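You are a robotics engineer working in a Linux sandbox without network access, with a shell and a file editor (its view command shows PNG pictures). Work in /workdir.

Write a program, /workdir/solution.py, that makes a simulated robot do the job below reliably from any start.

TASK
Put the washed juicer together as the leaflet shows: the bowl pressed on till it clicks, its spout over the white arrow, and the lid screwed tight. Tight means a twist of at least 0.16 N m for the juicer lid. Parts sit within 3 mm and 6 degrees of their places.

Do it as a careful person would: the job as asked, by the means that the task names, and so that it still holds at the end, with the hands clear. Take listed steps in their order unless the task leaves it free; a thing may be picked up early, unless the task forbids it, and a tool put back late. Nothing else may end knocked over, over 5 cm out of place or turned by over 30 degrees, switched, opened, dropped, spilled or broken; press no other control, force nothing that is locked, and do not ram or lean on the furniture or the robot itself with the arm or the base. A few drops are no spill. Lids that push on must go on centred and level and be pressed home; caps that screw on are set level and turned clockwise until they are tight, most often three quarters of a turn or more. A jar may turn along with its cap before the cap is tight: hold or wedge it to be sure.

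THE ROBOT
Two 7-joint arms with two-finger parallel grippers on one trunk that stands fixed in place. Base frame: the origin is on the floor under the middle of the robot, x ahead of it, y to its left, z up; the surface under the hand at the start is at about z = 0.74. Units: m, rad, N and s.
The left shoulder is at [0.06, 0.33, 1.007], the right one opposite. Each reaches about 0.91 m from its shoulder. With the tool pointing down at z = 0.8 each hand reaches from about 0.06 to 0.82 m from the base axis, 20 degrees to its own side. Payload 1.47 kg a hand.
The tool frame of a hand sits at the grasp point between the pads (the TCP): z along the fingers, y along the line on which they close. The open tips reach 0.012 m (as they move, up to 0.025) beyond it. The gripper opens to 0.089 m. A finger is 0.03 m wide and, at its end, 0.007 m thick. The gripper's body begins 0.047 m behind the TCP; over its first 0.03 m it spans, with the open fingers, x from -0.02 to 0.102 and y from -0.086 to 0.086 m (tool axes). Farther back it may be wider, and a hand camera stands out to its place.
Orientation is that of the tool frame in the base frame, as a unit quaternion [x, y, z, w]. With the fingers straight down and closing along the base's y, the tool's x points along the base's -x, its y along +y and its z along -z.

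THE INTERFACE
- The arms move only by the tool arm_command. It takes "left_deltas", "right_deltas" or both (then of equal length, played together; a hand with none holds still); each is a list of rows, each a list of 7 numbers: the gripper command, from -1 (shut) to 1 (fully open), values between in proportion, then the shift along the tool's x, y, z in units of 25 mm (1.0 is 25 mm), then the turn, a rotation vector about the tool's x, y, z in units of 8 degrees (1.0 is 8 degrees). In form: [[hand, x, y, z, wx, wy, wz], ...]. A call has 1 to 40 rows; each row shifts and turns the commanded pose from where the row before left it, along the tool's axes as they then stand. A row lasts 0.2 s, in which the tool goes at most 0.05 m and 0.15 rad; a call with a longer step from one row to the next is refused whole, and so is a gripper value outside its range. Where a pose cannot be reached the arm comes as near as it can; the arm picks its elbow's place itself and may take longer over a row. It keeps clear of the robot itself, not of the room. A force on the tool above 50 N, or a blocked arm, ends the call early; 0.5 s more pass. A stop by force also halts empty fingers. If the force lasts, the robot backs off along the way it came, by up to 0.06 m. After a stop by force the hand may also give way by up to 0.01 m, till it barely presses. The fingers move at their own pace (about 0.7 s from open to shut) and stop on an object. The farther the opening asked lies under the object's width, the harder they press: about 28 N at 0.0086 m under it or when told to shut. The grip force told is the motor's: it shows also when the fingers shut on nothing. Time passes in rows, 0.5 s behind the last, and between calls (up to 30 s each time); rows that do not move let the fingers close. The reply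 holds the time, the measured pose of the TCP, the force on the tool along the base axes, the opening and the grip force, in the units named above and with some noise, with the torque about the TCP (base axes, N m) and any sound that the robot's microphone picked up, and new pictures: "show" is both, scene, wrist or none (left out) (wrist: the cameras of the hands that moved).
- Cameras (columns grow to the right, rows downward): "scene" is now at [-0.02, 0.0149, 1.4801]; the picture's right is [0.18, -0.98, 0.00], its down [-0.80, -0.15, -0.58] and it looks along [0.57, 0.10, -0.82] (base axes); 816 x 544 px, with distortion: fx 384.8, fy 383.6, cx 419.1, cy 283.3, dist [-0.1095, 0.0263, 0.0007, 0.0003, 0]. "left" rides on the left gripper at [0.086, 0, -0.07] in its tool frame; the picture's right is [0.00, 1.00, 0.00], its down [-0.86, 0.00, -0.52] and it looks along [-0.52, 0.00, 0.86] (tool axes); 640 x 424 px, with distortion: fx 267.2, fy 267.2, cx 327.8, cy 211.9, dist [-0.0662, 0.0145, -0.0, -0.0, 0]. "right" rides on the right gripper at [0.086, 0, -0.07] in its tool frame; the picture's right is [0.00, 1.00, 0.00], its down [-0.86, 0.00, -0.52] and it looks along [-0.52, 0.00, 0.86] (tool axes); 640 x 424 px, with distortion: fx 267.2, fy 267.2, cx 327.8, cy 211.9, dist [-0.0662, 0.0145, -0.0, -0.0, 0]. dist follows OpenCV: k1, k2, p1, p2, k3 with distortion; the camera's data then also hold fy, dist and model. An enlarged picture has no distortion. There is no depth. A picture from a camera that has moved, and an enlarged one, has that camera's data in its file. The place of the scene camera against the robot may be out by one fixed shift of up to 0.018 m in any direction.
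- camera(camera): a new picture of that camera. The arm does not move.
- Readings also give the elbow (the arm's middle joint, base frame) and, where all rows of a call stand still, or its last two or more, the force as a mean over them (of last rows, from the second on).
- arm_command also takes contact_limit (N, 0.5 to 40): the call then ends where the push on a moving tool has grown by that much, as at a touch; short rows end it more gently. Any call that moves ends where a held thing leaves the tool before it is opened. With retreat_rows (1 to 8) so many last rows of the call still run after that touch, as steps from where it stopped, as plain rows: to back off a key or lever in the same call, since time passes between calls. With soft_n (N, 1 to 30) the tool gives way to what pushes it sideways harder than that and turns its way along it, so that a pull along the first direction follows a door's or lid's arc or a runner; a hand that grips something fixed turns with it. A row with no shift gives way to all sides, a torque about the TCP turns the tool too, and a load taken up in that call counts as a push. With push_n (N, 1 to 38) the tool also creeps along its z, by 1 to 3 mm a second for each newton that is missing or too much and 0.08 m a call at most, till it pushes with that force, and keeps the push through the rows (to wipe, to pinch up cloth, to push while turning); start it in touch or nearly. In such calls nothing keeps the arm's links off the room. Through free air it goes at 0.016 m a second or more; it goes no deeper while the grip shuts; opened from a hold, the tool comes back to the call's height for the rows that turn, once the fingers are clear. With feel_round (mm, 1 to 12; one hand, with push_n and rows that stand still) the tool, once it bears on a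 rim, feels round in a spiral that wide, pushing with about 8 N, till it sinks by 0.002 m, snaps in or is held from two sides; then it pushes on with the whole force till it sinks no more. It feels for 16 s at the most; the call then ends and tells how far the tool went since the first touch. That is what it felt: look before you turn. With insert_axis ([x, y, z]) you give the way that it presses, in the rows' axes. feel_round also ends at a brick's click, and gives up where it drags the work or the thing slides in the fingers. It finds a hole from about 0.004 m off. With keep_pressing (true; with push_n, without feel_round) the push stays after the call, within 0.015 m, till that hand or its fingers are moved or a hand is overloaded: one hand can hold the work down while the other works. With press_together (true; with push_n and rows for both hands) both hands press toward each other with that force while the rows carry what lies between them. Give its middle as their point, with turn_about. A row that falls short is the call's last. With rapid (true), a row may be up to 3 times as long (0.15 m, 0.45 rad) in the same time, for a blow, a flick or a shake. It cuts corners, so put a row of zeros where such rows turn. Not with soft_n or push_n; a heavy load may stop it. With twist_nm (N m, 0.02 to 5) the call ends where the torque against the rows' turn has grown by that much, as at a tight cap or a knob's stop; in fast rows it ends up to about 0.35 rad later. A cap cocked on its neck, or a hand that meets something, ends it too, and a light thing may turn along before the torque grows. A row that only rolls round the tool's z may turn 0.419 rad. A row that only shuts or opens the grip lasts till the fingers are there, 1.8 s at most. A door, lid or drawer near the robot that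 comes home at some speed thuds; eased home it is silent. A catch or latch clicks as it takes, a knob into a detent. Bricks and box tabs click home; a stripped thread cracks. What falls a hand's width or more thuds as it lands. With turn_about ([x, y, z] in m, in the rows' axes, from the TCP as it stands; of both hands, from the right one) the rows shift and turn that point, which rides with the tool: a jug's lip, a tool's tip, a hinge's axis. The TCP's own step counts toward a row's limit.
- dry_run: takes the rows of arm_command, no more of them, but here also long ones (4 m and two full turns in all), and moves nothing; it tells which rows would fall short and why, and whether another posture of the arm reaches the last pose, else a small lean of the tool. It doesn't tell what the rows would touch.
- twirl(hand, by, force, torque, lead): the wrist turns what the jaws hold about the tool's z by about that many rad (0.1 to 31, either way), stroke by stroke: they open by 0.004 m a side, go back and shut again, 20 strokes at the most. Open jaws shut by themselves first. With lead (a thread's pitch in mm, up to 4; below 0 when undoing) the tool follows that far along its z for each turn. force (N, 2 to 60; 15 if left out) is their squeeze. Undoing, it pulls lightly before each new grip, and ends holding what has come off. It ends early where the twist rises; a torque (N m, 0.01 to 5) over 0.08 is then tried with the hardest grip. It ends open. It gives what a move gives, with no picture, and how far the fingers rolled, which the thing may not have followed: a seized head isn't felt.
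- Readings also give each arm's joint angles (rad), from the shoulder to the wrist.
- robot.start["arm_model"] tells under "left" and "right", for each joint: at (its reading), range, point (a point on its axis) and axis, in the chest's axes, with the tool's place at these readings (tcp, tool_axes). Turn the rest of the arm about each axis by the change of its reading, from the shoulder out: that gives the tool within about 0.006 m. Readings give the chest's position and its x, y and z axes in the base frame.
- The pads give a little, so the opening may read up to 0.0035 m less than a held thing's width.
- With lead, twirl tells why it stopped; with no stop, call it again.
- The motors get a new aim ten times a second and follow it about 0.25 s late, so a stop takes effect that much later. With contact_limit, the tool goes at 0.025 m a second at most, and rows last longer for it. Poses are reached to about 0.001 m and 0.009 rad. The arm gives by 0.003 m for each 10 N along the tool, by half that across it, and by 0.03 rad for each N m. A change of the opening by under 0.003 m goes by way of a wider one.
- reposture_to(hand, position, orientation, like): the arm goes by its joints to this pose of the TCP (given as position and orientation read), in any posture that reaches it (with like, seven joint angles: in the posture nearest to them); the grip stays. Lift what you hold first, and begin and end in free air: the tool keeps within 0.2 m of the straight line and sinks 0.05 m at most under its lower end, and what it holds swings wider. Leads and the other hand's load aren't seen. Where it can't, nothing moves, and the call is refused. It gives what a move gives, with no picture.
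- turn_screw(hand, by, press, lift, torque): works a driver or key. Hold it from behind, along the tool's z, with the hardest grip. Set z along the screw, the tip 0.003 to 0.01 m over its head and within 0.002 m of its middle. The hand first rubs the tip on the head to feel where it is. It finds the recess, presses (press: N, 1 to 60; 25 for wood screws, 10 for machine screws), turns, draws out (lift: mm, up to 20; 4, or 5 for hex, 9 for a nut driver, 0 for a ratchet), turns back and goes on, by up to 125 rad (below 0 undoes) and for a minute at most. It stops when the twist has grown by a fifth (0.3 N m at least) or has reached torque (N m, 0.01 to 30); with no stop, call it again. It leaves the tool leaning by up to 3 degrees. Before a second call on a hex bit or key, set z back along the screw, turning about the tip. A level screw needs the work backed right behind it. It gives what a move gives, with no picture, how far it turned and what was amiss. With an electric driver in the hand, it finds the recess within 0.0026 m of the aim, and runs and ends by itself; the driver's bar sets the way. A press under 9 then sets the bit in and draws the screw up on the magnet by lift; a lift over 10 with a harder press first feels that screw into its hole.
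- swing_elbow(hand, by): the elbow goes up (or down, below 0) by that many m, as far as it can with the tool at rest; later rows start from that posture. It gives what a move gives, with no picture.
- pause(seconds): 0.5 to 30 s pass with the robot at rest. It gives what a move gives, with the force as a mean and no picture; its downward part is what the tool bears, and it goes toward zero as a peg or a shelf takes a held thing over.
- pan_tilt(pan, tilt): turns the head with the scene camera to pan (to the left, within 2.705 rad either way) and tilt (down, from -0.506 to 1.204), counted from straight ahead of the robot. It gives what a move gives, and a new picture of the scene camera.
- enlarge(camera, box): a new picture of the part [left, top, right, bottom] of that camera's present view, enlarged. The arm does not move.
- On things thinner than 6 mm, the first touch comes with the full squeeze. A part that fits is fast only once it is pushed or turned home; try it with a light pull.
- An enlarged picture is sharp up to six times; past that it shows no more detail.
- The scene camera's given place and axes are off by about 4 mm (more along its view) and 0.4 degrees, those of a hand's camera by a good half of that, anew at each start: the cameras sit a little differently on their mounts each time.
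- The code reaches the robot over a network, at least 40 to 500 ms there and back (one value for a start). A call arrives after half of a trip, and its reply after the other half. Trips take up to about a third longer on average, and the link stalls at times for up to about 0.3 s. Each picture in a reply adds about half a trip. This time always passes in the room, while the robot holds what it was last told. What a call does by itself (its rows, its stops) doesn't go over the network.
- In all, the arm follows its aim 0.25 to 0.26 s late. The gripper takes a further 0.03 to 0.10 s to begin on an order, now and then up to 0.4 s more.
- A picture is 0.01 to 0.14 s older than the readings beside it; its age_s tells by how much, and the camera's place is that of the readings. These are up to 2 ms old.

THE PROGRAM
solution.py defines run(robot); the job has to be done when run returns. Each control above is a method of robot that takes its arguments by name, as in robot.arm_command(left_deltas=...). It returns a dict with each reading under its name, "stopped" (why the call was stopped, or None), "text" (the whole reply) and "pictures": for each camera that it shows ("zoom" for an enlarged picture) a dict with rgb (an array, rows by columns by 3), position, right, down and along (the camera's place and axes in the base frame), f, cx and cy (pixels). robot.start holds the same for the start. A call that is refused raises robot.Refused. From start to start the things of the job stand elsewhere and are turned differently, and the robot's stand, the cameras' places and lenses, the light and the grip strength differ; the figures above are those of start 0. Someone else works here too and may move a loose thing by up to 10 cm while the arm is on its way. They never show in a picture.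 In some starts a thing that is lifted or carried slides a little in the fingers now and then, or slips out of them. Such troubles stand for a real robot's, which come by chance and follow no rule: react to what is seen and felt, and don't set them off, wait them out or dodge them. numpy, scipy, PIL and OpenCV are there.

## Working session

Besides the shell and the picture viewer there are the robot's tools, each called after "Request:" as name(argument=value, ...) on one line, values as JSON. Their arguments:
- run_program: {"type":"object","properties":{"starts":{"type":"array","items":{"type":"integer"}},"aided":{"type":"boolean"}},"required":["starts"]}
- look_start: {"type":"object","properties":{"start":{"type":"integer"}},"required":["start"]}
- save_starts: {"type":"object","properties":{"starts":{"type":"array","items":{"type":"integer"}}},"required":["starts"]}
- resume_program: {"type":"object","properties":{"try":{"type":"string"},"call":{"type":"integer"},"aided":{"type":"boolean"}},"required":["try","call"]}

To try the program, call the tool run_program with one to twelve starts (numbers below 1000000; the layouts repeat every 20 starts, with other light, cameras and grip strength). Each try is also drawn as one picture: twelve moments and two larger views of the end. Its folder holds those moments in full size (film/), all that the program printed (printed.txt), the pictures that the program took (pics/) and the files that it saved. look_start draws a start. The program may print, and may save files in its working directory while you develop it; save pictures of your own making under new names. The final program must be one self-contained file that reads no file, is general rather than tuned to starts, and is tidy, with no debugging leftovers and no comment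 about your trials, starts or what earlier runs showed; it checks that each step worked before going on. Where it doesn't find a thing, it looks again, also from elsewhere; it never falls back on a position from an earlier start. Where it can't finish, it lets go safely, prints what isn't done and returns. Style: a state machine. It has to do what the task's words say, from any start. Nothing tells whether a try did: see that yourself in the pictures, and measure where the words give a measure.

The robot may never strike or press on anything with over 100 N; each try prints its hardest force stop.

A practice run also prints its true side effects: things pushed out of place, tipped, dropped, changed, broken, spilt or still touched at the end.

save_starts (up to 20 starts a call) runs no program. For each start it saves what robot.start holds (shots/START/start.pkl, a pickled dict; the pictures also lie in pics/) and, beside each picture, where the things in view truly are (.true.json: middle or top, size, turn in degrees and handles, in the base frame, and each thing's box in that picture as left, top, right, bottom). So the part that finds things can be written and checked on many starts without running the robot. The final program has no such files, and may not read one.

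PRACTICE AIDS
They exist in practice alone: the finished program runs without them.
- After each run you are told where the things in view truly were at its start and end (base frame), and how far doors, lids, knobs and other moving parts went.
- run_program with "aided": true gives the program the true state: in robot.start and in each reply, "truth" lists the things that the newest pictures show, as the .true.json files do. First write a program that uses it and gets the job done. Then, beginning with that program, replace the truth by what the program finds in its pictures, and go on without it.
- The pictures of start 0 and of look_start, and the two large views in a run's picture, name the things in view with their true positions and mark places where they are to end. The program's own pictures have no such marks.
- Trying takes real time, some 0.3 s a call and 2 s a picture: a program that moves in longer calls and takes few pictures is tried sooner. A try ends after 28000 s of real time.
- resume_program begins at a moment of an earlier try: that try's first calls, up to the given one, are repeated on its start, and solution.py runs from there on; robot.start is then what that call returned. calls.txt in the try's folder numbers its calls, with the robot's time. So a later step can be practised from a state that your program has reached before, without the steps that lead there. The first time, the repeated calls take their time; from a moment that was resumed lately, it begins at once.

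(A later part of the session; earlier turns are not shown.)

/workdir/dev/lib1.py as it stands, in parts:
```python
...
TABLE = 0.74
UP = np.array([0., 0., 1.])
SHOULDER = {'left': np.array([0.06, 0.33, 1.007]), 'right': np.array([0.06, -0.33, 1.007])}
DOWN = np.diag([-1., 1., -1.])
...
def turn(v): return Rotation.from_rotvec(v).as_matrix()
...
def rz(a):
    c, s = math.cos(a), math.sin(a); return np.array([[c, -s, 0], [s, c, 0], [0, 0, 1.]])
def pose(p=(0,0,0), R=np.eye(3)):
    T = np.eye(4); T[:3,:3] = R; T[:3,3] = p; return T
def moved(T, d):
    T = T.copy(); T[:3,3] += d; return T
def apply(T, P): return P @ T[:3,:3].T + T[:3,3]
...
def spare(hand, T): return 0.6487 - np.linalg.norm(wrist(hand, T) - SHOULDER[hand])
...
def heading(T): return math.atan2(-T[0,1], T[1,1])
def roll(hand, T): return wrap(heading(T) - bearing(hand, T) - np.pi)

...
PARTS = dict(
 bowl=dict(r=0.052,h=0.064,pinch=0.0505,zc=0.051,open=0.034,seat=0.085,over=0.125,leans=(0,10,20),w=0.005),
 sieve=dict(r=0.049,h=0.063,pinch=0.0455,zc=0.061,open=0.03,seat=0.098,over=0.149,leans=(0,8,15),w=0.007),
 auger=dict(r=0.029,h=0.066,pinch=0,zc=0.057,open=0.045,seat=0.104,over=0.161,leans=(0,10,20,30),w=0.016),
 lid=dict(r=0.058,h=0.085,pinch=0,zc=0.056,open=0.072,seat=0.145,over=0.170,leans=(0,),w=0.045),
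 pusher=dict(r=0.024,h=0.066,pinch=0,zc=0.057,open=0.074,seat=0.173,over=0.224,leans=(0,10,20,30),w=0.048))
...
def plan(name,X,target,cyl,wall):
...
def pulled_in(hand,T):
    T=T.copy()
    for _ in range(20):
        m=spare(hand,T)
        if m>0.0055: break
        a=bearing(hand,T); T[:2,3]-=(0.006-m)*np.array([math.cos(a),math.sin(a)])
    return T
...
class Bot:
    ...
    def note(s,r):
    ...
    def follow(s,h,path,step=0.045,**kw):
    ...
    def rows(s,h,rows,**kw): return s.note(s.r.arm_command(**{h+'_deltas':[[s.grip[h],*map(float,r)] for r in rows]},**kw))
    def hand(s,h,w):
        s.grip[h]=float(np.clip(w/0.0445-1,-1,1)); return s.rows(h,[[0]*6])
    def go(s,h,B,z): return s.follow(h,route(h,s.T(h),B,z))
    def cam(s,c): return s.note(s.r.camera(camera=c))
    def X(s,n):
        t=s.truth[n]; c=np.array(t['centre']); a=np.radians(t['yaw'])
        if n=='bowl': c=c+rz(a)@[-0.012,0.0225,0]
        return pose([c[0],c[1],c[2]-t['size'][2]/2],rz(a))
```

View /tmp/m.png

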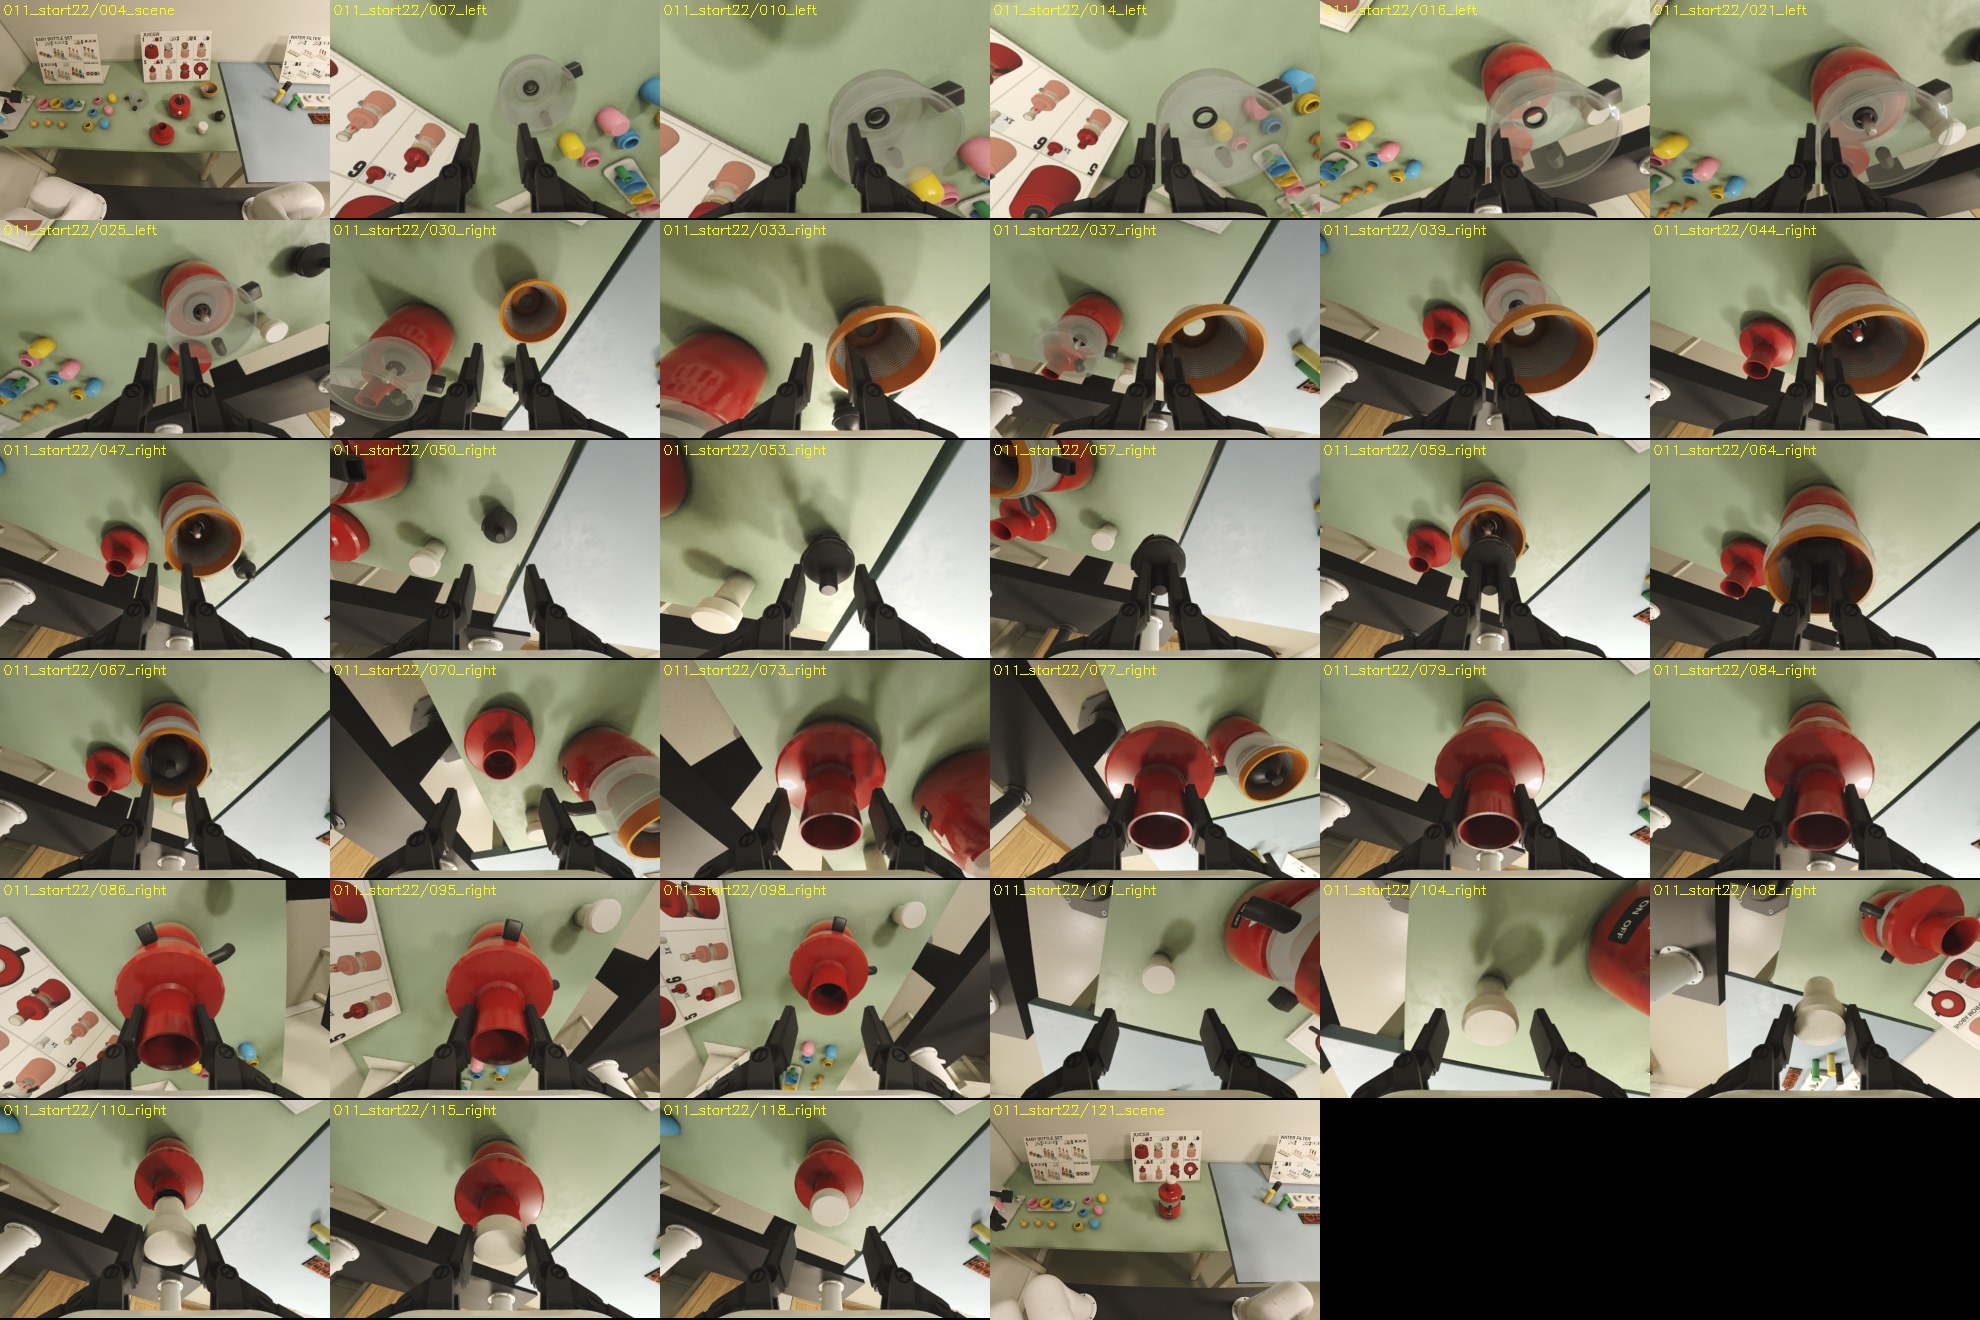

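```bash
cd /workdir; cat > dev/e9.py <<'E'
def run(robot):
    b=Bot(robot); b.held=None; LOG=[]
    def keep(r,tag,name):
        for c,p in r['pictures'].items():
            q=dict(p); q['rgb']=cv2.imencode('.png',p['rgb'])[1]
            LOG.append(dict(tag=tag,name=name,cam=c,pic=q,truth={k:v for k,v in b.truth.items()},seen=[t['name'] for t in r.get('truth') or []],state={k:v for k,v in b.last.items() if k not in ('pictures','truth','arm_model')}))
    def look(h,tag,name): keep(b.cam(h),tag,name)
    def park(h):
        s=1 if h=='left' else -1
        T=pose([0.36,s*0.62,1.06],rz(s*0.77+np.pi)@DOWN)
        if b.last['time']>6: b.go(h,T,1.06)
        b.note(robot.reposture_to(hand=h,position=T[:3,3].tolist(),orientation=Rotation.from_matrix(T[:3,:3]).as_quat().tolist(),like=[-0.78,-0.2,0,2,0,1.36,0]))
    def zoom(P,tag,name):
        pic=SC; d=np.array(P)-pic['position']; z=d@pic['along']; u=pic['cx']+pic['f']*(d@pic['right'])/z; v=pic['cy']+pic['f']*(d@pic['down'])/z
        keep(b.note(robot.enlarge(camera='scene',box=[int(max(0,u.min())),int(max(0,v.min())),int(min(816,u.max())),int(min(544,v.max()))])),tag,name)
    def survey(name):
        zoom([[x,y,z] for x in (0.33,0.9) for y in (-0.4,0.45) for z in (0.74,0.8)],'survey',name)
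    try:
      park('left'); park('right'); r=b.note(robot.pan_tilt(pan=0.0,tilt=0.9)); SC=r['pictures']['scene']; keep(r,'scene',None); survey(None)
      if 'motor' not in b.truth: b.truth['motor']=dict(centre=[0.67,-0.075,0.802],size=[0.126,0.126,0.125],yaw=-90.,tilt=0)
      M=b.X('motor'); zoom([M[:3,3]+[x,y,z] for x in (-0.06,0.06) for y in (-0.08,0.08) for z in (0,0.12)],'arrow','motor')
      for h in SHOULDER:
        for rl,z,back in ((-1.9,0.93,0.0),(0,0.97,0.05),(1.9,0.93,0.0)):
            for lean in range(0,50,5):
                d=M[:3,3]-SHOULDER[h]; a=math.atan2(d[1],d[0]); R=turn(np.radians(lean)*np.array([math.sin(a),-math.cos(a),0]))@rz(a+np.pi+rl)@DOWN
                T=pose(M[:3,3]+0.085*UP-(z-0.825)*R[:,2]-back*R[:,0],R)
                if spare(h,T)>0.02: break
            b.go(h,T,0.95); look(h,'calib','motor')
        park(h)
      top=0.125
      for name,P in PARTS.items():
       for attempt in range(3):
        b.held=None
        if b.truth[name]['tilt']>10: print('TIPPED',b.truth[name]); return
        M=b.X('motor'); X=b.X(name)
        cyl=[[*M[:2,3],0.063,TABLE+top],[*apply(M,np.array([0,-0.085,0]))[:2],0.015,TABLE+(0.12 if name!='bowl' else 0)]]+[[*b.X(n)[:2,3],Q['r'],TABLE+Q['h']] for n,Q in PARTS.items() if n!=name and b.X(n)[2,3]<0.76]
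        c,h,G,D,lean,side=plan(name,X,moved(M,P['seat']*UP),np.array(cyl),M[0,3]+0.2)
        if c>500: print('NO PLAN'); return
        b.grip[h]=P['open']/0.0445-1; E=moved(G,-0.04*G[:3,2]); b.phase=name
        def gone(tag):
            look(h,tag,name)
            if np.linalg.norm(b.X(name)[:2,3]-X[:2,3])>0.004 or 'juicer '+name not in LOG[-1]['seen']:
                print('moved',name,tag); b.go(h,pulled_in(h,moved(G,0.09*UP)),0); park(h); survey(name); return True
        b.go(h,pulled_in(h,moved(E,0.06*UP)),TABLE+top+0.07)
        if gone('hover'): continue
        b.follow(h,[E],step=0.02)
        if gone('entry'): continue
        b.follow(h,[G],step=0.005,contact_limit=4)
        if gone('grasp'): continue
        b.hand(h,0); look(h,'shut',name); b.held=name
        def lost(r):
            if r['stopped'] or b.last[h+'_grip_width']<0.002:
                print('!! LOST',name,np.round(b.T(h)[:3,3],3),r['stopped']); b.note(robot.pause(seconds=2)); look(h,'lost',name); b.hand(h,0.07); park(h); survey(name); print('!! now',b.truth[name]); return True
        A=moved(D,(P['over']-P['seat']+0.015)*UP); S=pulled_in(h,moved(A,-0.07*A[:3,0]*[1,1,0]))
        if lost(b.go(h,S,A[2,3])): continue
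        look(h,'beside',name)
        if lost(b.follow(h,[A],step=0.02)): continue
        look(h,'over',name)
        M=b.X('motor'); d=(M-b.X(name))[:3,3]*[1,1,0]
        T=moved(b.T(h),d); b.follow(h,[T]); b.follow(h,[T]); T[2,3]=D[2,3]-0.003
        r=b.follow(h,[T],step=0.005,contact_limit=6); look(h,'in',name)
        T=b.T(h); piv=T[:3,:3].T@(b.X(name)[:3,3]-T[:3,3]); ax=T[:3,:3].T@UP
        if name=='bowl': b.rows(h,[[0]*6]*6,push_n=12,insert_axis=(-ax).tolist())
        if name=='auger' and b.X(name)[2,3]>TABLE+P['seat']+0.002:
            b.rows(h,[[0,0,0,*(ax*0.5)]]*8+[[0]*6]*4,push_n=5,turn_about=piv.tolist(),insert_axis=(-ax).tolist())
        if name=='lid':
            for k in range(5):
                n=int((roll(h,b.T(h))+2.6)/0.14)
                r=b.rows(h,[[0,0,0,0,0,1]]*max(n,1),push_n=5,twist_nm=0.25)
                if r['stopped']: break
                b.hand(h,0.06); b.rows(h,[[0,0,0,0,0,-2.8]]*11); T=pose([*M[:2,3],D[2,3]],rz(heading(b.T(h)))@DOWN); b.follow(h,[T]); b.hand(h,0)
        b.hand(h,P['w']+0.014); b.go(h,pulled_in(h,moved(b.T(h),0.06*UP)),0); look(h,'left',name); b.held=None
        print(name,h,lean,'end',np.round((b.X(name)-b.X('motor'))[:3,3]*1000,1),b.truth[name]['tilt'],b.truth[name]['yaw'])
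        top=P['seat']+P['h']; top=max(top,0.161) if name!='bowl' else top
        park(h); survey(name)
        break
    finally:
        pickle.dump(LOG,open('log.pkl','wb')); print(' \n'*900)
E
cat dev/lib1.py dev/e9.py > solution.py
```

```text
(no output)
```

Request:
run_program(starts=[0,3,5,11,13,15,31,35,26,37], aided=true)

```text
start 0: the program ran to its end; ended at 260 s after 146 calls; force stops 0; side effects: none; picture: runs/016_start0/film.png
truly, at the start (base frame, m): juicer sieve middle [0.64, -0.172, 0.771], turned 91.0 degrees; juicer auger middle [0.716, -0.052, 0.773], turned -37.0 degrees; juicer pusher middle [0.43, -0.172, 0.773], turned 73.0 degrees; juicer bowl middle [0.569, 0.221, 0.772], turned 49.0 degrees; juicer lid middle [0.406, 0.021, 0.782], turned 59.0 degrees; blue bottle hood middle [0.465, 0.365, 0.762], turned 90.0 degrees; juicer motor middle [0.57, -0.025, 0.802], turned -90.0 degrees; pink bottle hood middle [0.555, 0.365, 0.762], turned 90.0 degrees; yellow bottle hood middle [0.645, 0.365, 0.762], turned 90.0 degrees; yellow bottle collar middle [0.455, 0.455, 0.751], turned 90.0 degrees; blue bottle collar middle [0.545, 0.455, 0.751], turned 90.0 degrees
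truly, at the end (base frame, m): juicer sieve middle [0.57, -0.025, 0.87], turned 107.0 degrees; juicer auger middle [0.57, -0.025, 0.877], turned -45.0 degrees; juicer pusher middle [0.571, -0.025, 0.947], turned 75.0 degrees; juicer bowl middle [0.549, -0.036, 0.857], turned -89.0 degrees; juicer lid middle [0.57, -0.025, 0.922], turned 111.0 degrees; yellow bottle collar middle [0.455, 0.455, 0.751], turned 90.0 degrees; mineral cartridge middle [0.605, -0.675, 0.785], turned 90.0 degrees; baby bottle caddy middle [0.595, 0.675, 0.76], turned -90.0 degrees; filter seal middle [0.53, -0.815, 0.76], turned 90.0 degrees; blue bottle collar middle [0.545, 0.455, 0.751], turned 90.0 degrees; sediment cartridge middle [0.655, -0.605, 0.785], turned 90.0 degrees; blue bottle hood middle [0.465, 0.365, 0.762], turned 90.0 degrees; pink bottle hood middle [0.555, 0.365, 0.762], turned 90.0 degrees; filter seal middle [0.53, -0.89, 0.76], turned 90.0 degrees; pink bottle collar middle [0.635, 0.455, 0.751], turned 90.0 degrees; blue baby bottle middle [0.465, 0.975, 0.8], turned -130.0 degrees
  .. bowl 78.6 ['heard: snap'] None
bowl left 0 end [ 1.3  1.4 85.5] 0 -89.0
sieve right 0 end [ 0.  0. 99.] 0 107.0
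!! MOVED auger [0.716, -0.052, 0.773] -37.0 -> [0.734, 0.012, 0.773] -42.0 0 at auger 131.4
!! MOVED auger [0.734, 0.012, 0.773] -42.0 -> [0.738, 0.024, 0.773] -42.0 0 at auger None
moved auger entry
auger right 20 end [  0.    0.  104.5] 0 -45.0
  .. lid 215.6 [] stopped in row 27 (left hand): the torque grew by the amount asked; the commanded pose is now the measured one
lid left 0 end [  0.   0. 140.] 0 111.0
pusher right 0 end [  1.    0.  174.5] 0 75.0

start 3: the program ran to its end; ended at 249 s after 146 calls; force stops 0; side effects: none; picture: runs/016_start3/film.png
truly, at the start (base frame, m): juicer sieve middle [0.411, 0.052, 0.771], turned -40.0 degrees; juicer auger middle [0.593, -0.04, 0.773], turned -14.0 degrees; juicer pusher middle [0.482, -0.071, 0.773], turned -97.0 degrees; juicer bowl middle [0.63, 0.342, 0.772], turned -74.0 degrees; juicer lid middle [0.457, 0.343, 0.782], turned 168.0 degrees; blue bottle hood middle [0.465, 0.465, 0.762], turned 90.0 degrees; juicer motor middle [0.57, 0.075, 0.802], turned -90.0 degrees; pink bottle hood middle [0.555, 0.465, 0.762], turned 90.0 degrees; yellow bottle collar middle [0.455, 0.555, 0.751], turned 90.0 degrees; yellow bottle hood middle [0.645, 0.465, 0.762], turned 90.0 degrees
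truly, at the end (base frame, m): juicer sieve middle [0.57, 0.075, 0.87], turned -15.0 degrees; juicer pusher middle [0.569, 0.074, 0.947], turned -82.0 degrees; juicer bowl middle [0.549, 0.063, 0.857], turned -88.0 degrees; juicer lid middle [0.57, 0.075, 0.922], turned 141.0 degrees; yellow bottle collar middle [0.455, 0.555, 0.751], turned 90.0 degrees; blue bottle hood middle [0.465, 0.465, 0.762], turned 90.0 degrees; filter seal middle [0.53, -0.715, 0.76], turned 90.0 degrees; blue bottle collar middle [0.545, 0.555, 0.751], turned 90.0 degrees; mineral cartridge middle [0.605, -0.575, 0.785], turned 90.0 degrees; pink bottle hood middle [0.555, 0.465, 0.762], turned 90.0 degrees; filter seal middle [0.53, -0.79, 0.76], turned 90.0 degrees; seal board middle [0.53, -0.79, 0.749], turned -90.0 degrees; sediment cartridge middle [0.655, -0.505, 0.785], turned 90.0 degrees; baby bottle caddy middle [0.595, 0.775, 0.76], turned -90.0 degrees; pink bottle collar middle [0.635, 0.555, 0.751], turned 90.0 degrees; filter seal middle [0.53, -0.865, 0.76], turned 90.0 degrees
mmanded pose now lies on the row's line, as far along as the tool got
bowl left 0 end [ 0.8  1.2 85.5] 0 -87.0
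!! MOVED sieve [0.411, 0.052, 0.771] -40.0 -> [0.411, 0.098, 0.772] -39.0 0 at sieve 94.0
!! MOVED sieve [0.411, 0.098, 0.772] -39.0 -> [0.411, 0.105, 0.771] -40.0 0 at sieve None
moved sieve entry
!! MOVED sieve [0.411, 0.105, 0.771] -40.0 -> [0.411, 0.134, 0.771] -40.0 0 at sieve 95.3
sieve left 0 end [ 0.  0. 99.] 0 -15.0
auger left -10 end [  0.    0.  104.5] 0 45.0
  .. lid 206.3 [] stopped in row 28 (left hand): the torque grew by the amount asked; the commanded pose is now the measured one
lid left 0 end [  0.   0. 140.] 0 141.0
pusher left 0 end [ -1.   -1.  174.5] 0 -82.0

start 5: the program ran to its end; ended at 232 s after 139 calls; force stops 0; side effects: none; picture: runs/016_start5/film.png
truly, at the start (base frame, m): juicer sieve middle [0.657, -0.291, 0.771], turned -168.0 degrees; juicer auger middle [0.776, -0.072, 0.773], turned -39.0 degrees; juicer pusher middle [0.48, -0.142, 0.773], turned -170.0 degrees; juicer bowl middle [0.688, 0.098, 0.772], turned 174.0 degrees; juicer lid middle [0.511, 0.055, 0.782], turned 82.0 degrees; juicer motor middle [0.62, -0.125, 0.802], turned -90.0 degrees; blue bottle hood middle [0.515, 0.265, 0.762], turned 90.0 degrees
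truly, at the end (base frame, m): juicer sieve middle [0.62, -0.125, 0.87], turned -150.0 degrees; juicer auger middle [0.62, -0.125, 0.877], turned -15.0 degrees; juicer pusher middle [0.62, -0.125, 0.947], turned 165.0 degrees; juicer bowl middle [0.599, -0.136, 0.857], turned -90.0 degrees; juicer lid middle [0.62, -0.125, 0.922], turned 68.0 degrees; blue baby bottle middle [0.515, 0.875, 0.8], turned -130.0 degrees; baby bottle caddy middle [0.645, 0.575, 0.76], turned -90.0 degrees; pink baby bottle middle [0.6, 0.875, 0.8], turned 90.0 degrees; mineral cartridge middle [0.655, -0.775, 0.785], turned 90.0 degrees; yellow bottle collar middle [0.505, 0.355, 0.751], turned 90.0 degrees; sediment cartridge middle [0.705, -0.705, 0.785], turned 90.0 degrees
  .. bowl 78.2 ['heard: snap'] stopped in row 12 (right hand): the force on the tool changed by as much as was asked; the commanded pose now lies on the row's line, as far along as the tool got
bowl right 20 end [ 1.5  1.  85.5] 0 -90.0
sieve right 0 end [ 0.  0. 99.] 0 -150.0
auger right 20 end [  0.    0.  104.5] 0 -13.0
  .. lid 194.0 [] stopped in row 29 (right hand): the torque grew by the amount asked; the commanded pose is now the measured one
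lid right 0 end [  0.   0. 140.] 0 68.0
pusher right 30 end [  0.    0.  174.5] 0 165.0

start 11: the program ran to its end; ended at 230 s after 139 calls; force stops 0; side effects: none; picture: runs/016_start11/film.png
truly, at the start (base frame, m): juicer sieve middle [0.768, -0.221, 0.771], turned -52.0 degrees; juicer auger middle [0.635, -0.236, 0.773], turned -121.0 degrees; juicer pusher middle [0.537, -0.085, 0.773], turned 112.0 degrees; juicer bowl middle [0.706, 0.184, 0.772], turned 178.0 degrees; juicer lid middle [0.516, 0.08, 0.782], turned -93.0 degrees; juicer motor middle [0.67, -0.075, 0.802], turned -90.0 degrees; blue bottle hood middle [0.565, 0.315, 0.762], turned 90.0 degrees
truly, at the end (base frame, m): juicer sieve middle [0.671, -0.075, 0.87], turned -14.0 degrees; juicer pusher middle [0.67, -0.075, 0.947], turned 30.0 degrees; juicer bowl middle [0.649, -0.086, 0.857], turned -90.0 degrees; juicer lid middle [0.67, -0.075, 0.922], turned -98.0 degrees; yellow bottle collar middle [0.555, 0.405, 0.751], turned 90.0 degrees; blue baby bottle middle [0.565, 0.925, 0.8], turned -130.0 degrees
bowl left 20 end [ 0.5  1.  86.5] 0 -90.0
  .. sieve 106.4 ['heard: snap'] None
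sieve right 0 end [ 1.  0. 99.] 0 -14.0
auger right 10 end [  0.    0.  104.5] 0 -105.0
  .. lid 180.9 [] stopped in row 26 (right hand): the torque grew by the amount asked; the commanded pose is now the measured one
lid right 0 end [  0.   0. 140.] 0 -98.0
pusher left -30 end [  0.    0.  174.5] 0 30.0

start 13: the program ran to its end; ended at 161 s after 74 calls; force stops 0; side effects: none; picture: runs/016_start13/film.png
truly, at the start (base frame, m): juicer sieve middle [0.726, -0.136, 0.771], turned -161.0 degrees; juicer auger middle [0.74, 0.086, 0.773], turned 157.0 degrees; juicer pusher middle [0.561, -0.143, 0.773], turned -19.0 degrees; juicer bowl middle [0.544, 0.252, 0.772], turned 111.0 degrees; juicer lid middle [0.436, -0.068, 0.782], turned -35.0 degrees; blue bottle hood middle [0.515, 0.415, 0.762], turned 90.0 degrees; juicer motor middle [0.62, 0.025, 0.802], turned -90.0 degrees; pink bottle hood middle [0.605, 0.415, 0.762], turned 90.0 degrees; yellow bottle collar middle [0.505, 0.505, 0.751], turned 90.0 degrees
truly, at the end (base frame, m): juicer sieve middle [0.715, -0.213, 0.779], turned -177.0 degrees; juicer auger middle [0.74, 0.086, 0.773], turned 157.0 degrees; juicer pusher middle [0.561, -0.143, 0.773], turned -19.0 degrees; juicer bowl middle [0.599, 0.014, 0.857], turned -89.0 degrees; juicer lid middle [0.436, -0.068, 0.782], turned -35.0 degrees; yellow bottle collar middle [0.505, 0.505, 0.751], turned 90.0 degrees; blue bottle hood middle [0.515, 0.415, 0.762], turned 90.0 degrees; filter seal middle [0.58, -0.765, 0.76], turned 90.0 degrees; mineral cartridge middle [0.655, -0.625, 0.785], turned 90.0 degrees; blue bottle collar middle [0.595, 0.505, 0.751], turned 90.0 degrees; filter seal middle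 [0.58, -0.84, 0.76], turned 90.0 degrees; pink bottle hood middle [0.605, 0.415, 0.762], turned 90.0 degrees; baby bottle caddy middle [0.645, 0.725, 0.76], turned -90.0 degrees; seal board middle [0.58, -0.84, 0.749], turned -90.0 degrees; sediment cartridge middle [0.705, -0.555, 0.785], turned 90.0 degrees
mmanded pose now lies on the row's line, as far along as the tool got
bowl left 0 end [ 1.3  1.4 85.5] 0 -89.0
  .. sieve 149.0 ['heard: thud'] stopped in row 10 (right hand): the held thing left the tool; the commanded pose is now the measured one
!! LOST sieve [ 0.675 -0.136  0.981] stopped in row 10 (right hand): the held thing left the tool; the commanded pose is now the measured one
!! now {'name': 'juicer sieve', 'centre': [0.715, -0.213, 0.779], 'size': [0.098, 0.096, 0.063], 'yaw': -177.0, 'tilt': 69, 'foot_top_z': [0.708, 0.851]}
TIPPED {'name': 'juicer sieve', 'centre': [0.715, -0.213, 0.779], 'size': [0.098, 0.096, 0.063], 'yaw': -177.0, 'tilt': 69, 'foot_top_z': [0.708, 0.851]}

start 15: the program ran to its end; ended at 312 s after 176 calls; force stops 0; side effects: none; picture: runs/016_start15/film.png
truly, at the start (base frame, m): juicer sieve middle [0.628, -0.065, 0.771], turned 17.0 degrees; juicer auger middle [0.745, 0.012, 0.773], turned -56.0 degrees; juicer pusher middle [0.493, -0.013, 0.773], turned 2.0 degrees; juicer bowl middle [0.64, 0.336, 0.772], turned 174.0 degrees; juicer lid middle [0.473, 0.218, 0.782], turned -86.0 degrees; blue bottle hood middle [0.515, 0.465, 0.762], turned 90.0 degrees; juicer motor middle [0.62, 0.075, 0.802], turned -90.0 degrees; pink bottle hood middle [0.605, 0.465, 0.762], turned 90.0 degrees
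truly, at the end (base frame, m): juicer sieve middle [0.62, 0.074, 0.87], turned 46.0 degrees; juicer pusher middle [0.621, 0.075, 0.947], turned 74.0 degrees; juicer bowl middle [0.599, 0.063, 0.857], turned -88.0 degrees; juicer lid middle [0.62, 0.075, 0.922], turned -99.0 degrees; yellow bottle collar middle [0.505, 0.555, 0.751], turned 90.0 degrees; blue bottle hood middle [0.515, 0.465, 0.762], turned 90.0 degrees; filter seal middle [0.58, -0.715, 0.76], turned 90.0 degrees; blue bottle collar middle [0.595, 0.555, 0.751], turned 90.0 degrees; mineral cartridge middle [0.655, -0.575, 0.785], turned 90.0 degrees; filter seal middle [0.58, -0.79, 0.76], turned 90.0 degrees; pink bottle hood middle [0.605, 0.465, 0.762], turned 90.0 degrees; seal board middle [0.58, -0.79, 0.749], turned -90.0 degrees; filter seal middle [0.58, -0.865, 0.76], turned 90.0 degrees; baby bottle caddy middle [0.645, 0.775, 0.76], turned -90.0 degrees
; the commanded pose now lies on the row's line, as far along as the tool got
bowl left 0 end [ 1.1  0.8 85.5] 0 -88.0
sieve left 0 end [ 0. -1. 99.] 0 46.0
!! MOVED auger [0.745, 0.012, 0.773] -56.0 -> [0.746, 0.016, 0.773] -55.0 0 at auger 189.6
auger right 30 end [  0.    0.  104.5] 0 -103.0
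!! MOVED lid [0.473, 0.218, 0.782] -86.0 -> [0.466, 0.275, 0.782] -86.0 0 at lid 219.0
!! MOVED lid [0.466, 0.275, 0.782] -86.0 -> [0.465, 0.286, 0.782] -86.0 0 at lid None
moved lid entry
  .. lid 266.3 [] stopped in row 29 (left hand): the torque grew by the amount asked; the commanded pose is now the measured one
lid left 0 end [  0.   0. 140.] 0 -99.0
pusher left 0 end [  1.    0.  174.5] 0 74.0

start 31: the program ran to its end; ended at 269 s after 139 calls; force stops 0; side effects: none; picture: runs/016_start31/film.png
truly, at the start (base frame, m): juicer sieve middle [0.768, -0.221, 0.771], turned -52.0 degrees; juicer auger middle [0.635, -0.236, 0.773], turned -121.0 degrees; juicer pusher middle [0.537, -0.085, 0.773], turned 112.0 degrees; juicer bowl middle [0.706, 0.184, 0.772], turned 178.0 degrees; juicer lid middle [0.516, 0.08, 0.782], turned -93.0 degrees
truly, at the end (base frame, m): juicer sieve middle [0.67, -0.074, 0.87], turned -14.0 degrees; juicer pusher middle [0.669, -0.076, 0.947], turned 27.0 degrees; juicer bowl middle [0.649, -0.086, 0.857], turned -89.0 degrees; juicer lid middle [0.67, -0.075, 0.922], turned -100.0 degrees; yellow bottle collar middle [0.555, 0.405, 0.751], turned 90.0 degrees; blue baby bottle middle [0.565, 0.925, 0.8], turned -130.0 degrees
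  .. bowl 85.0 ['heard: snap'] stopped in row 12 (left hand): the force on the tool changed by as much as was asked; the commanded pose now lies on the row's line, as far along as the tool got
bowl left 20 end [ 1.3  1.4 85.5] 0 -89.0
sieve right 0 end [ 0.  1. 99.] 0 -14.0
auger right 10 end [  0.    0.  104.5] 0 -105.0
  .. lid 212.9 [] stopped in row 27 (right hand): the torque grew by the amount asked; the commanded pose is now the measured one
lid right 0 end [  0.   0. 140.] 0 -100.0
pusher left -30 end [ -1.   -1.  174.5] 0 27.0

start 35: the program ran to its end; ended at 282 s after 153 calls; force stops 0; side effects: none; picture: runs/016_start35/film.png
truly, at the start (base frame, m): juicer sieve middle [0.628, -0.065, 0.771], turned 17.0 degrees; juicer auger middle [0.745, 0.012, 0.773], turned -56.0 degrees; juicer pusher middle [0.493, -0.013, 0.773], turned 2.0 degrees; juicer bowl middle [0.64, 0.336, 0.772], turned 174.0 degrees; juicer lid middle [0.473, 0.218, 0.782], turned -86.0 degrees; blue bottle hood middle [0.515, 0.465, 0.762], turned 90.0 degrees; juicer motor middle [0.62, 0.075, 0.802], turned -90.0 degrees; pink bottle hood middle [0.605, 0.465, 0.762], turned 90.0 degrees
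truly, at the end (base frame, m): juicer sieve middle [0.619, 0.075, 0.87], turned 44.0 degrees; juicer pusher middle [0.62, 0.076, 0.947], turned 72.0 degrees; juicer bowl middle [0.599, 0.063, 0.857], turned -88.0 degrees; juicer lid middle [0.62, 0.075, 0.922], turned -98.0 degrees; yellow bottle collar middle [0.505, 0.555, 0.751], turned 90.0 degrees; blue bottle hood middle [0.515, 0.465, 0.762], turned 90.0 degrees; filter seal middle [0.58, -0.715, 0.76], turned 90.0 degrees; blue bottle collar middle [0.595, 0.555, 0.751], turned 90.0 degrees; mineral cartridge middle [0.655, -0.575, 0.785], turned 90.0 degrees; filter seal middle [0.58, -0.79, 0.76], turned 90.0 degrees; pink bottle hood middle [0.605, 0.465, 0.762], turned 90.0 degrees; seal board middle [0.58, -0.79, 0.749], turned -90.0 degrees; filter seal middle [0.58, -0.865, 0.76], turned 90.0 degrees; baby bottle caddy middle [0.645, 0.775, 0.76], turned -90.0 degrees
end [-1.  0. 99.] 0 44.0
  .. auger 144.3 [] stopped in row 8 (right hand): the held thing left the tool; the commanded pose is now the measured one
!! LOST auger [0.736 0.006 0.983] stopped in row 8 (right hand): the held thing left the tool; the commanded pose is now the measured one
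!! now {'name': 'juicer auger', 'centre': [0.775, -0.002, 0.773], 'size': [0.058, 0.058, 0.066], 'yaw': -68.0, 'tilt': 0, 'foot_top_z': [0.74, 0.806]}
auger right 30 end [  0.    1.  104.5] 0 -91.0
  .. lid 235.7 [] stopped in row 28 (left hand): the torque grew by the amount asked; the commanded pose is now the measured one
lid left 0 end [  0.   0. 140.] 0 -98.0
pusher left 0 end [  0.    1.  174.5] 0 72.0

start 26: the program ran to its end; ended at 221 s after 138 calls; force stops 0; side effects: none; picture: runs/016_start26/film.png
truly, at the start (base frame, m): juicer sieve middle [0.692, -0.131, 0.771], turned -23.0 degrees; juicer auger middle [0.479, -0.032, 0.773], turned 4.0 degrees; juicer pusher middle [0.439, 0.072, 0.773], turned -86.0 degrees; juicer bowl middle [0.709, 0.289, 0.772], turned -70.0 degrees; juicer lid middle [0.469, 0.28, 0.782], turned 139.0 degrees; juicer motor middle [0.62, 0.025, 0.802], turned -90.0 degrees
truly, at the end (base frame, m): juicer sieve middle [0.619, 0.025, 0.87], turned -32.0 degrees; juicer pusher middle [0.62, 0.024, 0.947], turned -93.0 degrees; juicer bowl middle [0.598, 0.015, 0.857], turned -93.0 degrees; juicer lid middle [0.62, 0.025, 0.922], turned 119.0 degrees; yellow bottle collar middle [0.505, 0.505, 0.751], turned 90.0 degrees; blue bottle hood middle [0.515, 0.415, 0.762], turned 90.0 degrees; filter seal middle [0.58, -0.765, 0.76], turned 90.0 degrees; mineral cartridge middle [0.655, -0.625, 0.785], turned 90.0 degrees; blue bottle collar middle [0.595, 0.505, 0.751], turned 90.0 degrees; filter seal middle [0.58, -0.84, 0.76], turned 90.0 degrees; baby bottle caddy middle [0.645, 0.725, 0.76], turned -90.0 degrees; pink bottle hood middle [0.605, 0.415, 0.762], turned 90.0 degrees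; seal board middle [0.58, -0.84, 0.749], turned -90.0 degrees; sediment cartridge middle [0.705, -0.555, 0.785], turned 90.0 degrees
  .. bowl 73.8 ['heard: snap'] stopped in row 12 (left hand): the force on the tool changed by as much as was asked; the commanded pose now lies on the row's line, as far along as the tool got
bowl left 0 end [ 1.1  0.8 85.5] 0 -93.0
sieve right 0 end [-1.  0. 99.] 0 -32.0
auger left 0 end [  0.    0.  104.5] 0 86.0
  .. lid 181.1 [] stopped in row 28 (left hand): the torque grew by the amount asked; the commanded pose is now the measured one
lid left 0 end [  0.   0. 140.] 0 119.0
pusher right 10 end [  0.   -1.  174.5] 0 -93.0

start 37: the program ran to its end; ended at 255 s after 138 calls; force stops 0; side effects: none; picture: runs/016_start37/film.png
truly, at the start (base frame, m): juicer sieve middle [0.706, -0.281, 0.771], turned 2.0 degrees; juicer auger middle [0.546, -0.207, 0.773], turned 80.0 degrees; juicer pusher middle [0.548, -0.028, 0.773], turned 23.0 degrees; juicer bowl middle [0.697, 0.148, 0.772], turned -120.0 degrees; juicer lid middle [0.499, 0.136, 0.782], turned -99.0 degrees; blue bottle hood middle [0.565, 0.315, 0.762], turned 90.0 degrees; juicer motor middle [0.67, -0.075, 0.802], turned -90.0 degrees
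truly, at the end (base frame, m): juicer sieve middle [0.67, -0.075, 0.87], turned -15.0 degrees; juicer auger middle [0.67, -0.075, 0.877], turned 90.0 degrees; juicer pusher middle [0.671, -0.075, 0.947], turned 45.0 degrees; juicer bowl middle [0.649, -0.086, 0.857], turned -89.0 degrees; juicer lid middle [0.67, -0.075, 0.922], turned -114.0 degrees; yellow bottle collar middle [0.555, 0.405, 0.751], turned 90.0 degrees; blue baby bottle middle [0.565, 0.925, 0.8], turned -130.0 degrees
  .. bowl 80.8 ['heard: snap'] None
bowl left 10 end [ 1.3  1.4 85.5] 0 -89.0
sieve right 0 end [ 1.  0. 99.] 0 -15.0
auger right 10 end [  0.    0.  104.5] 0 90.0
  .. lid 207.6 [] stopped in row 26 (right hand): the torque grew by the amount asked; the commanded pose is now the measured one
lid right 0 end [  0.   0. 140.] 0 -114.0
pusher right -20 end [  1.    0.  174.5] 0 45.0
```

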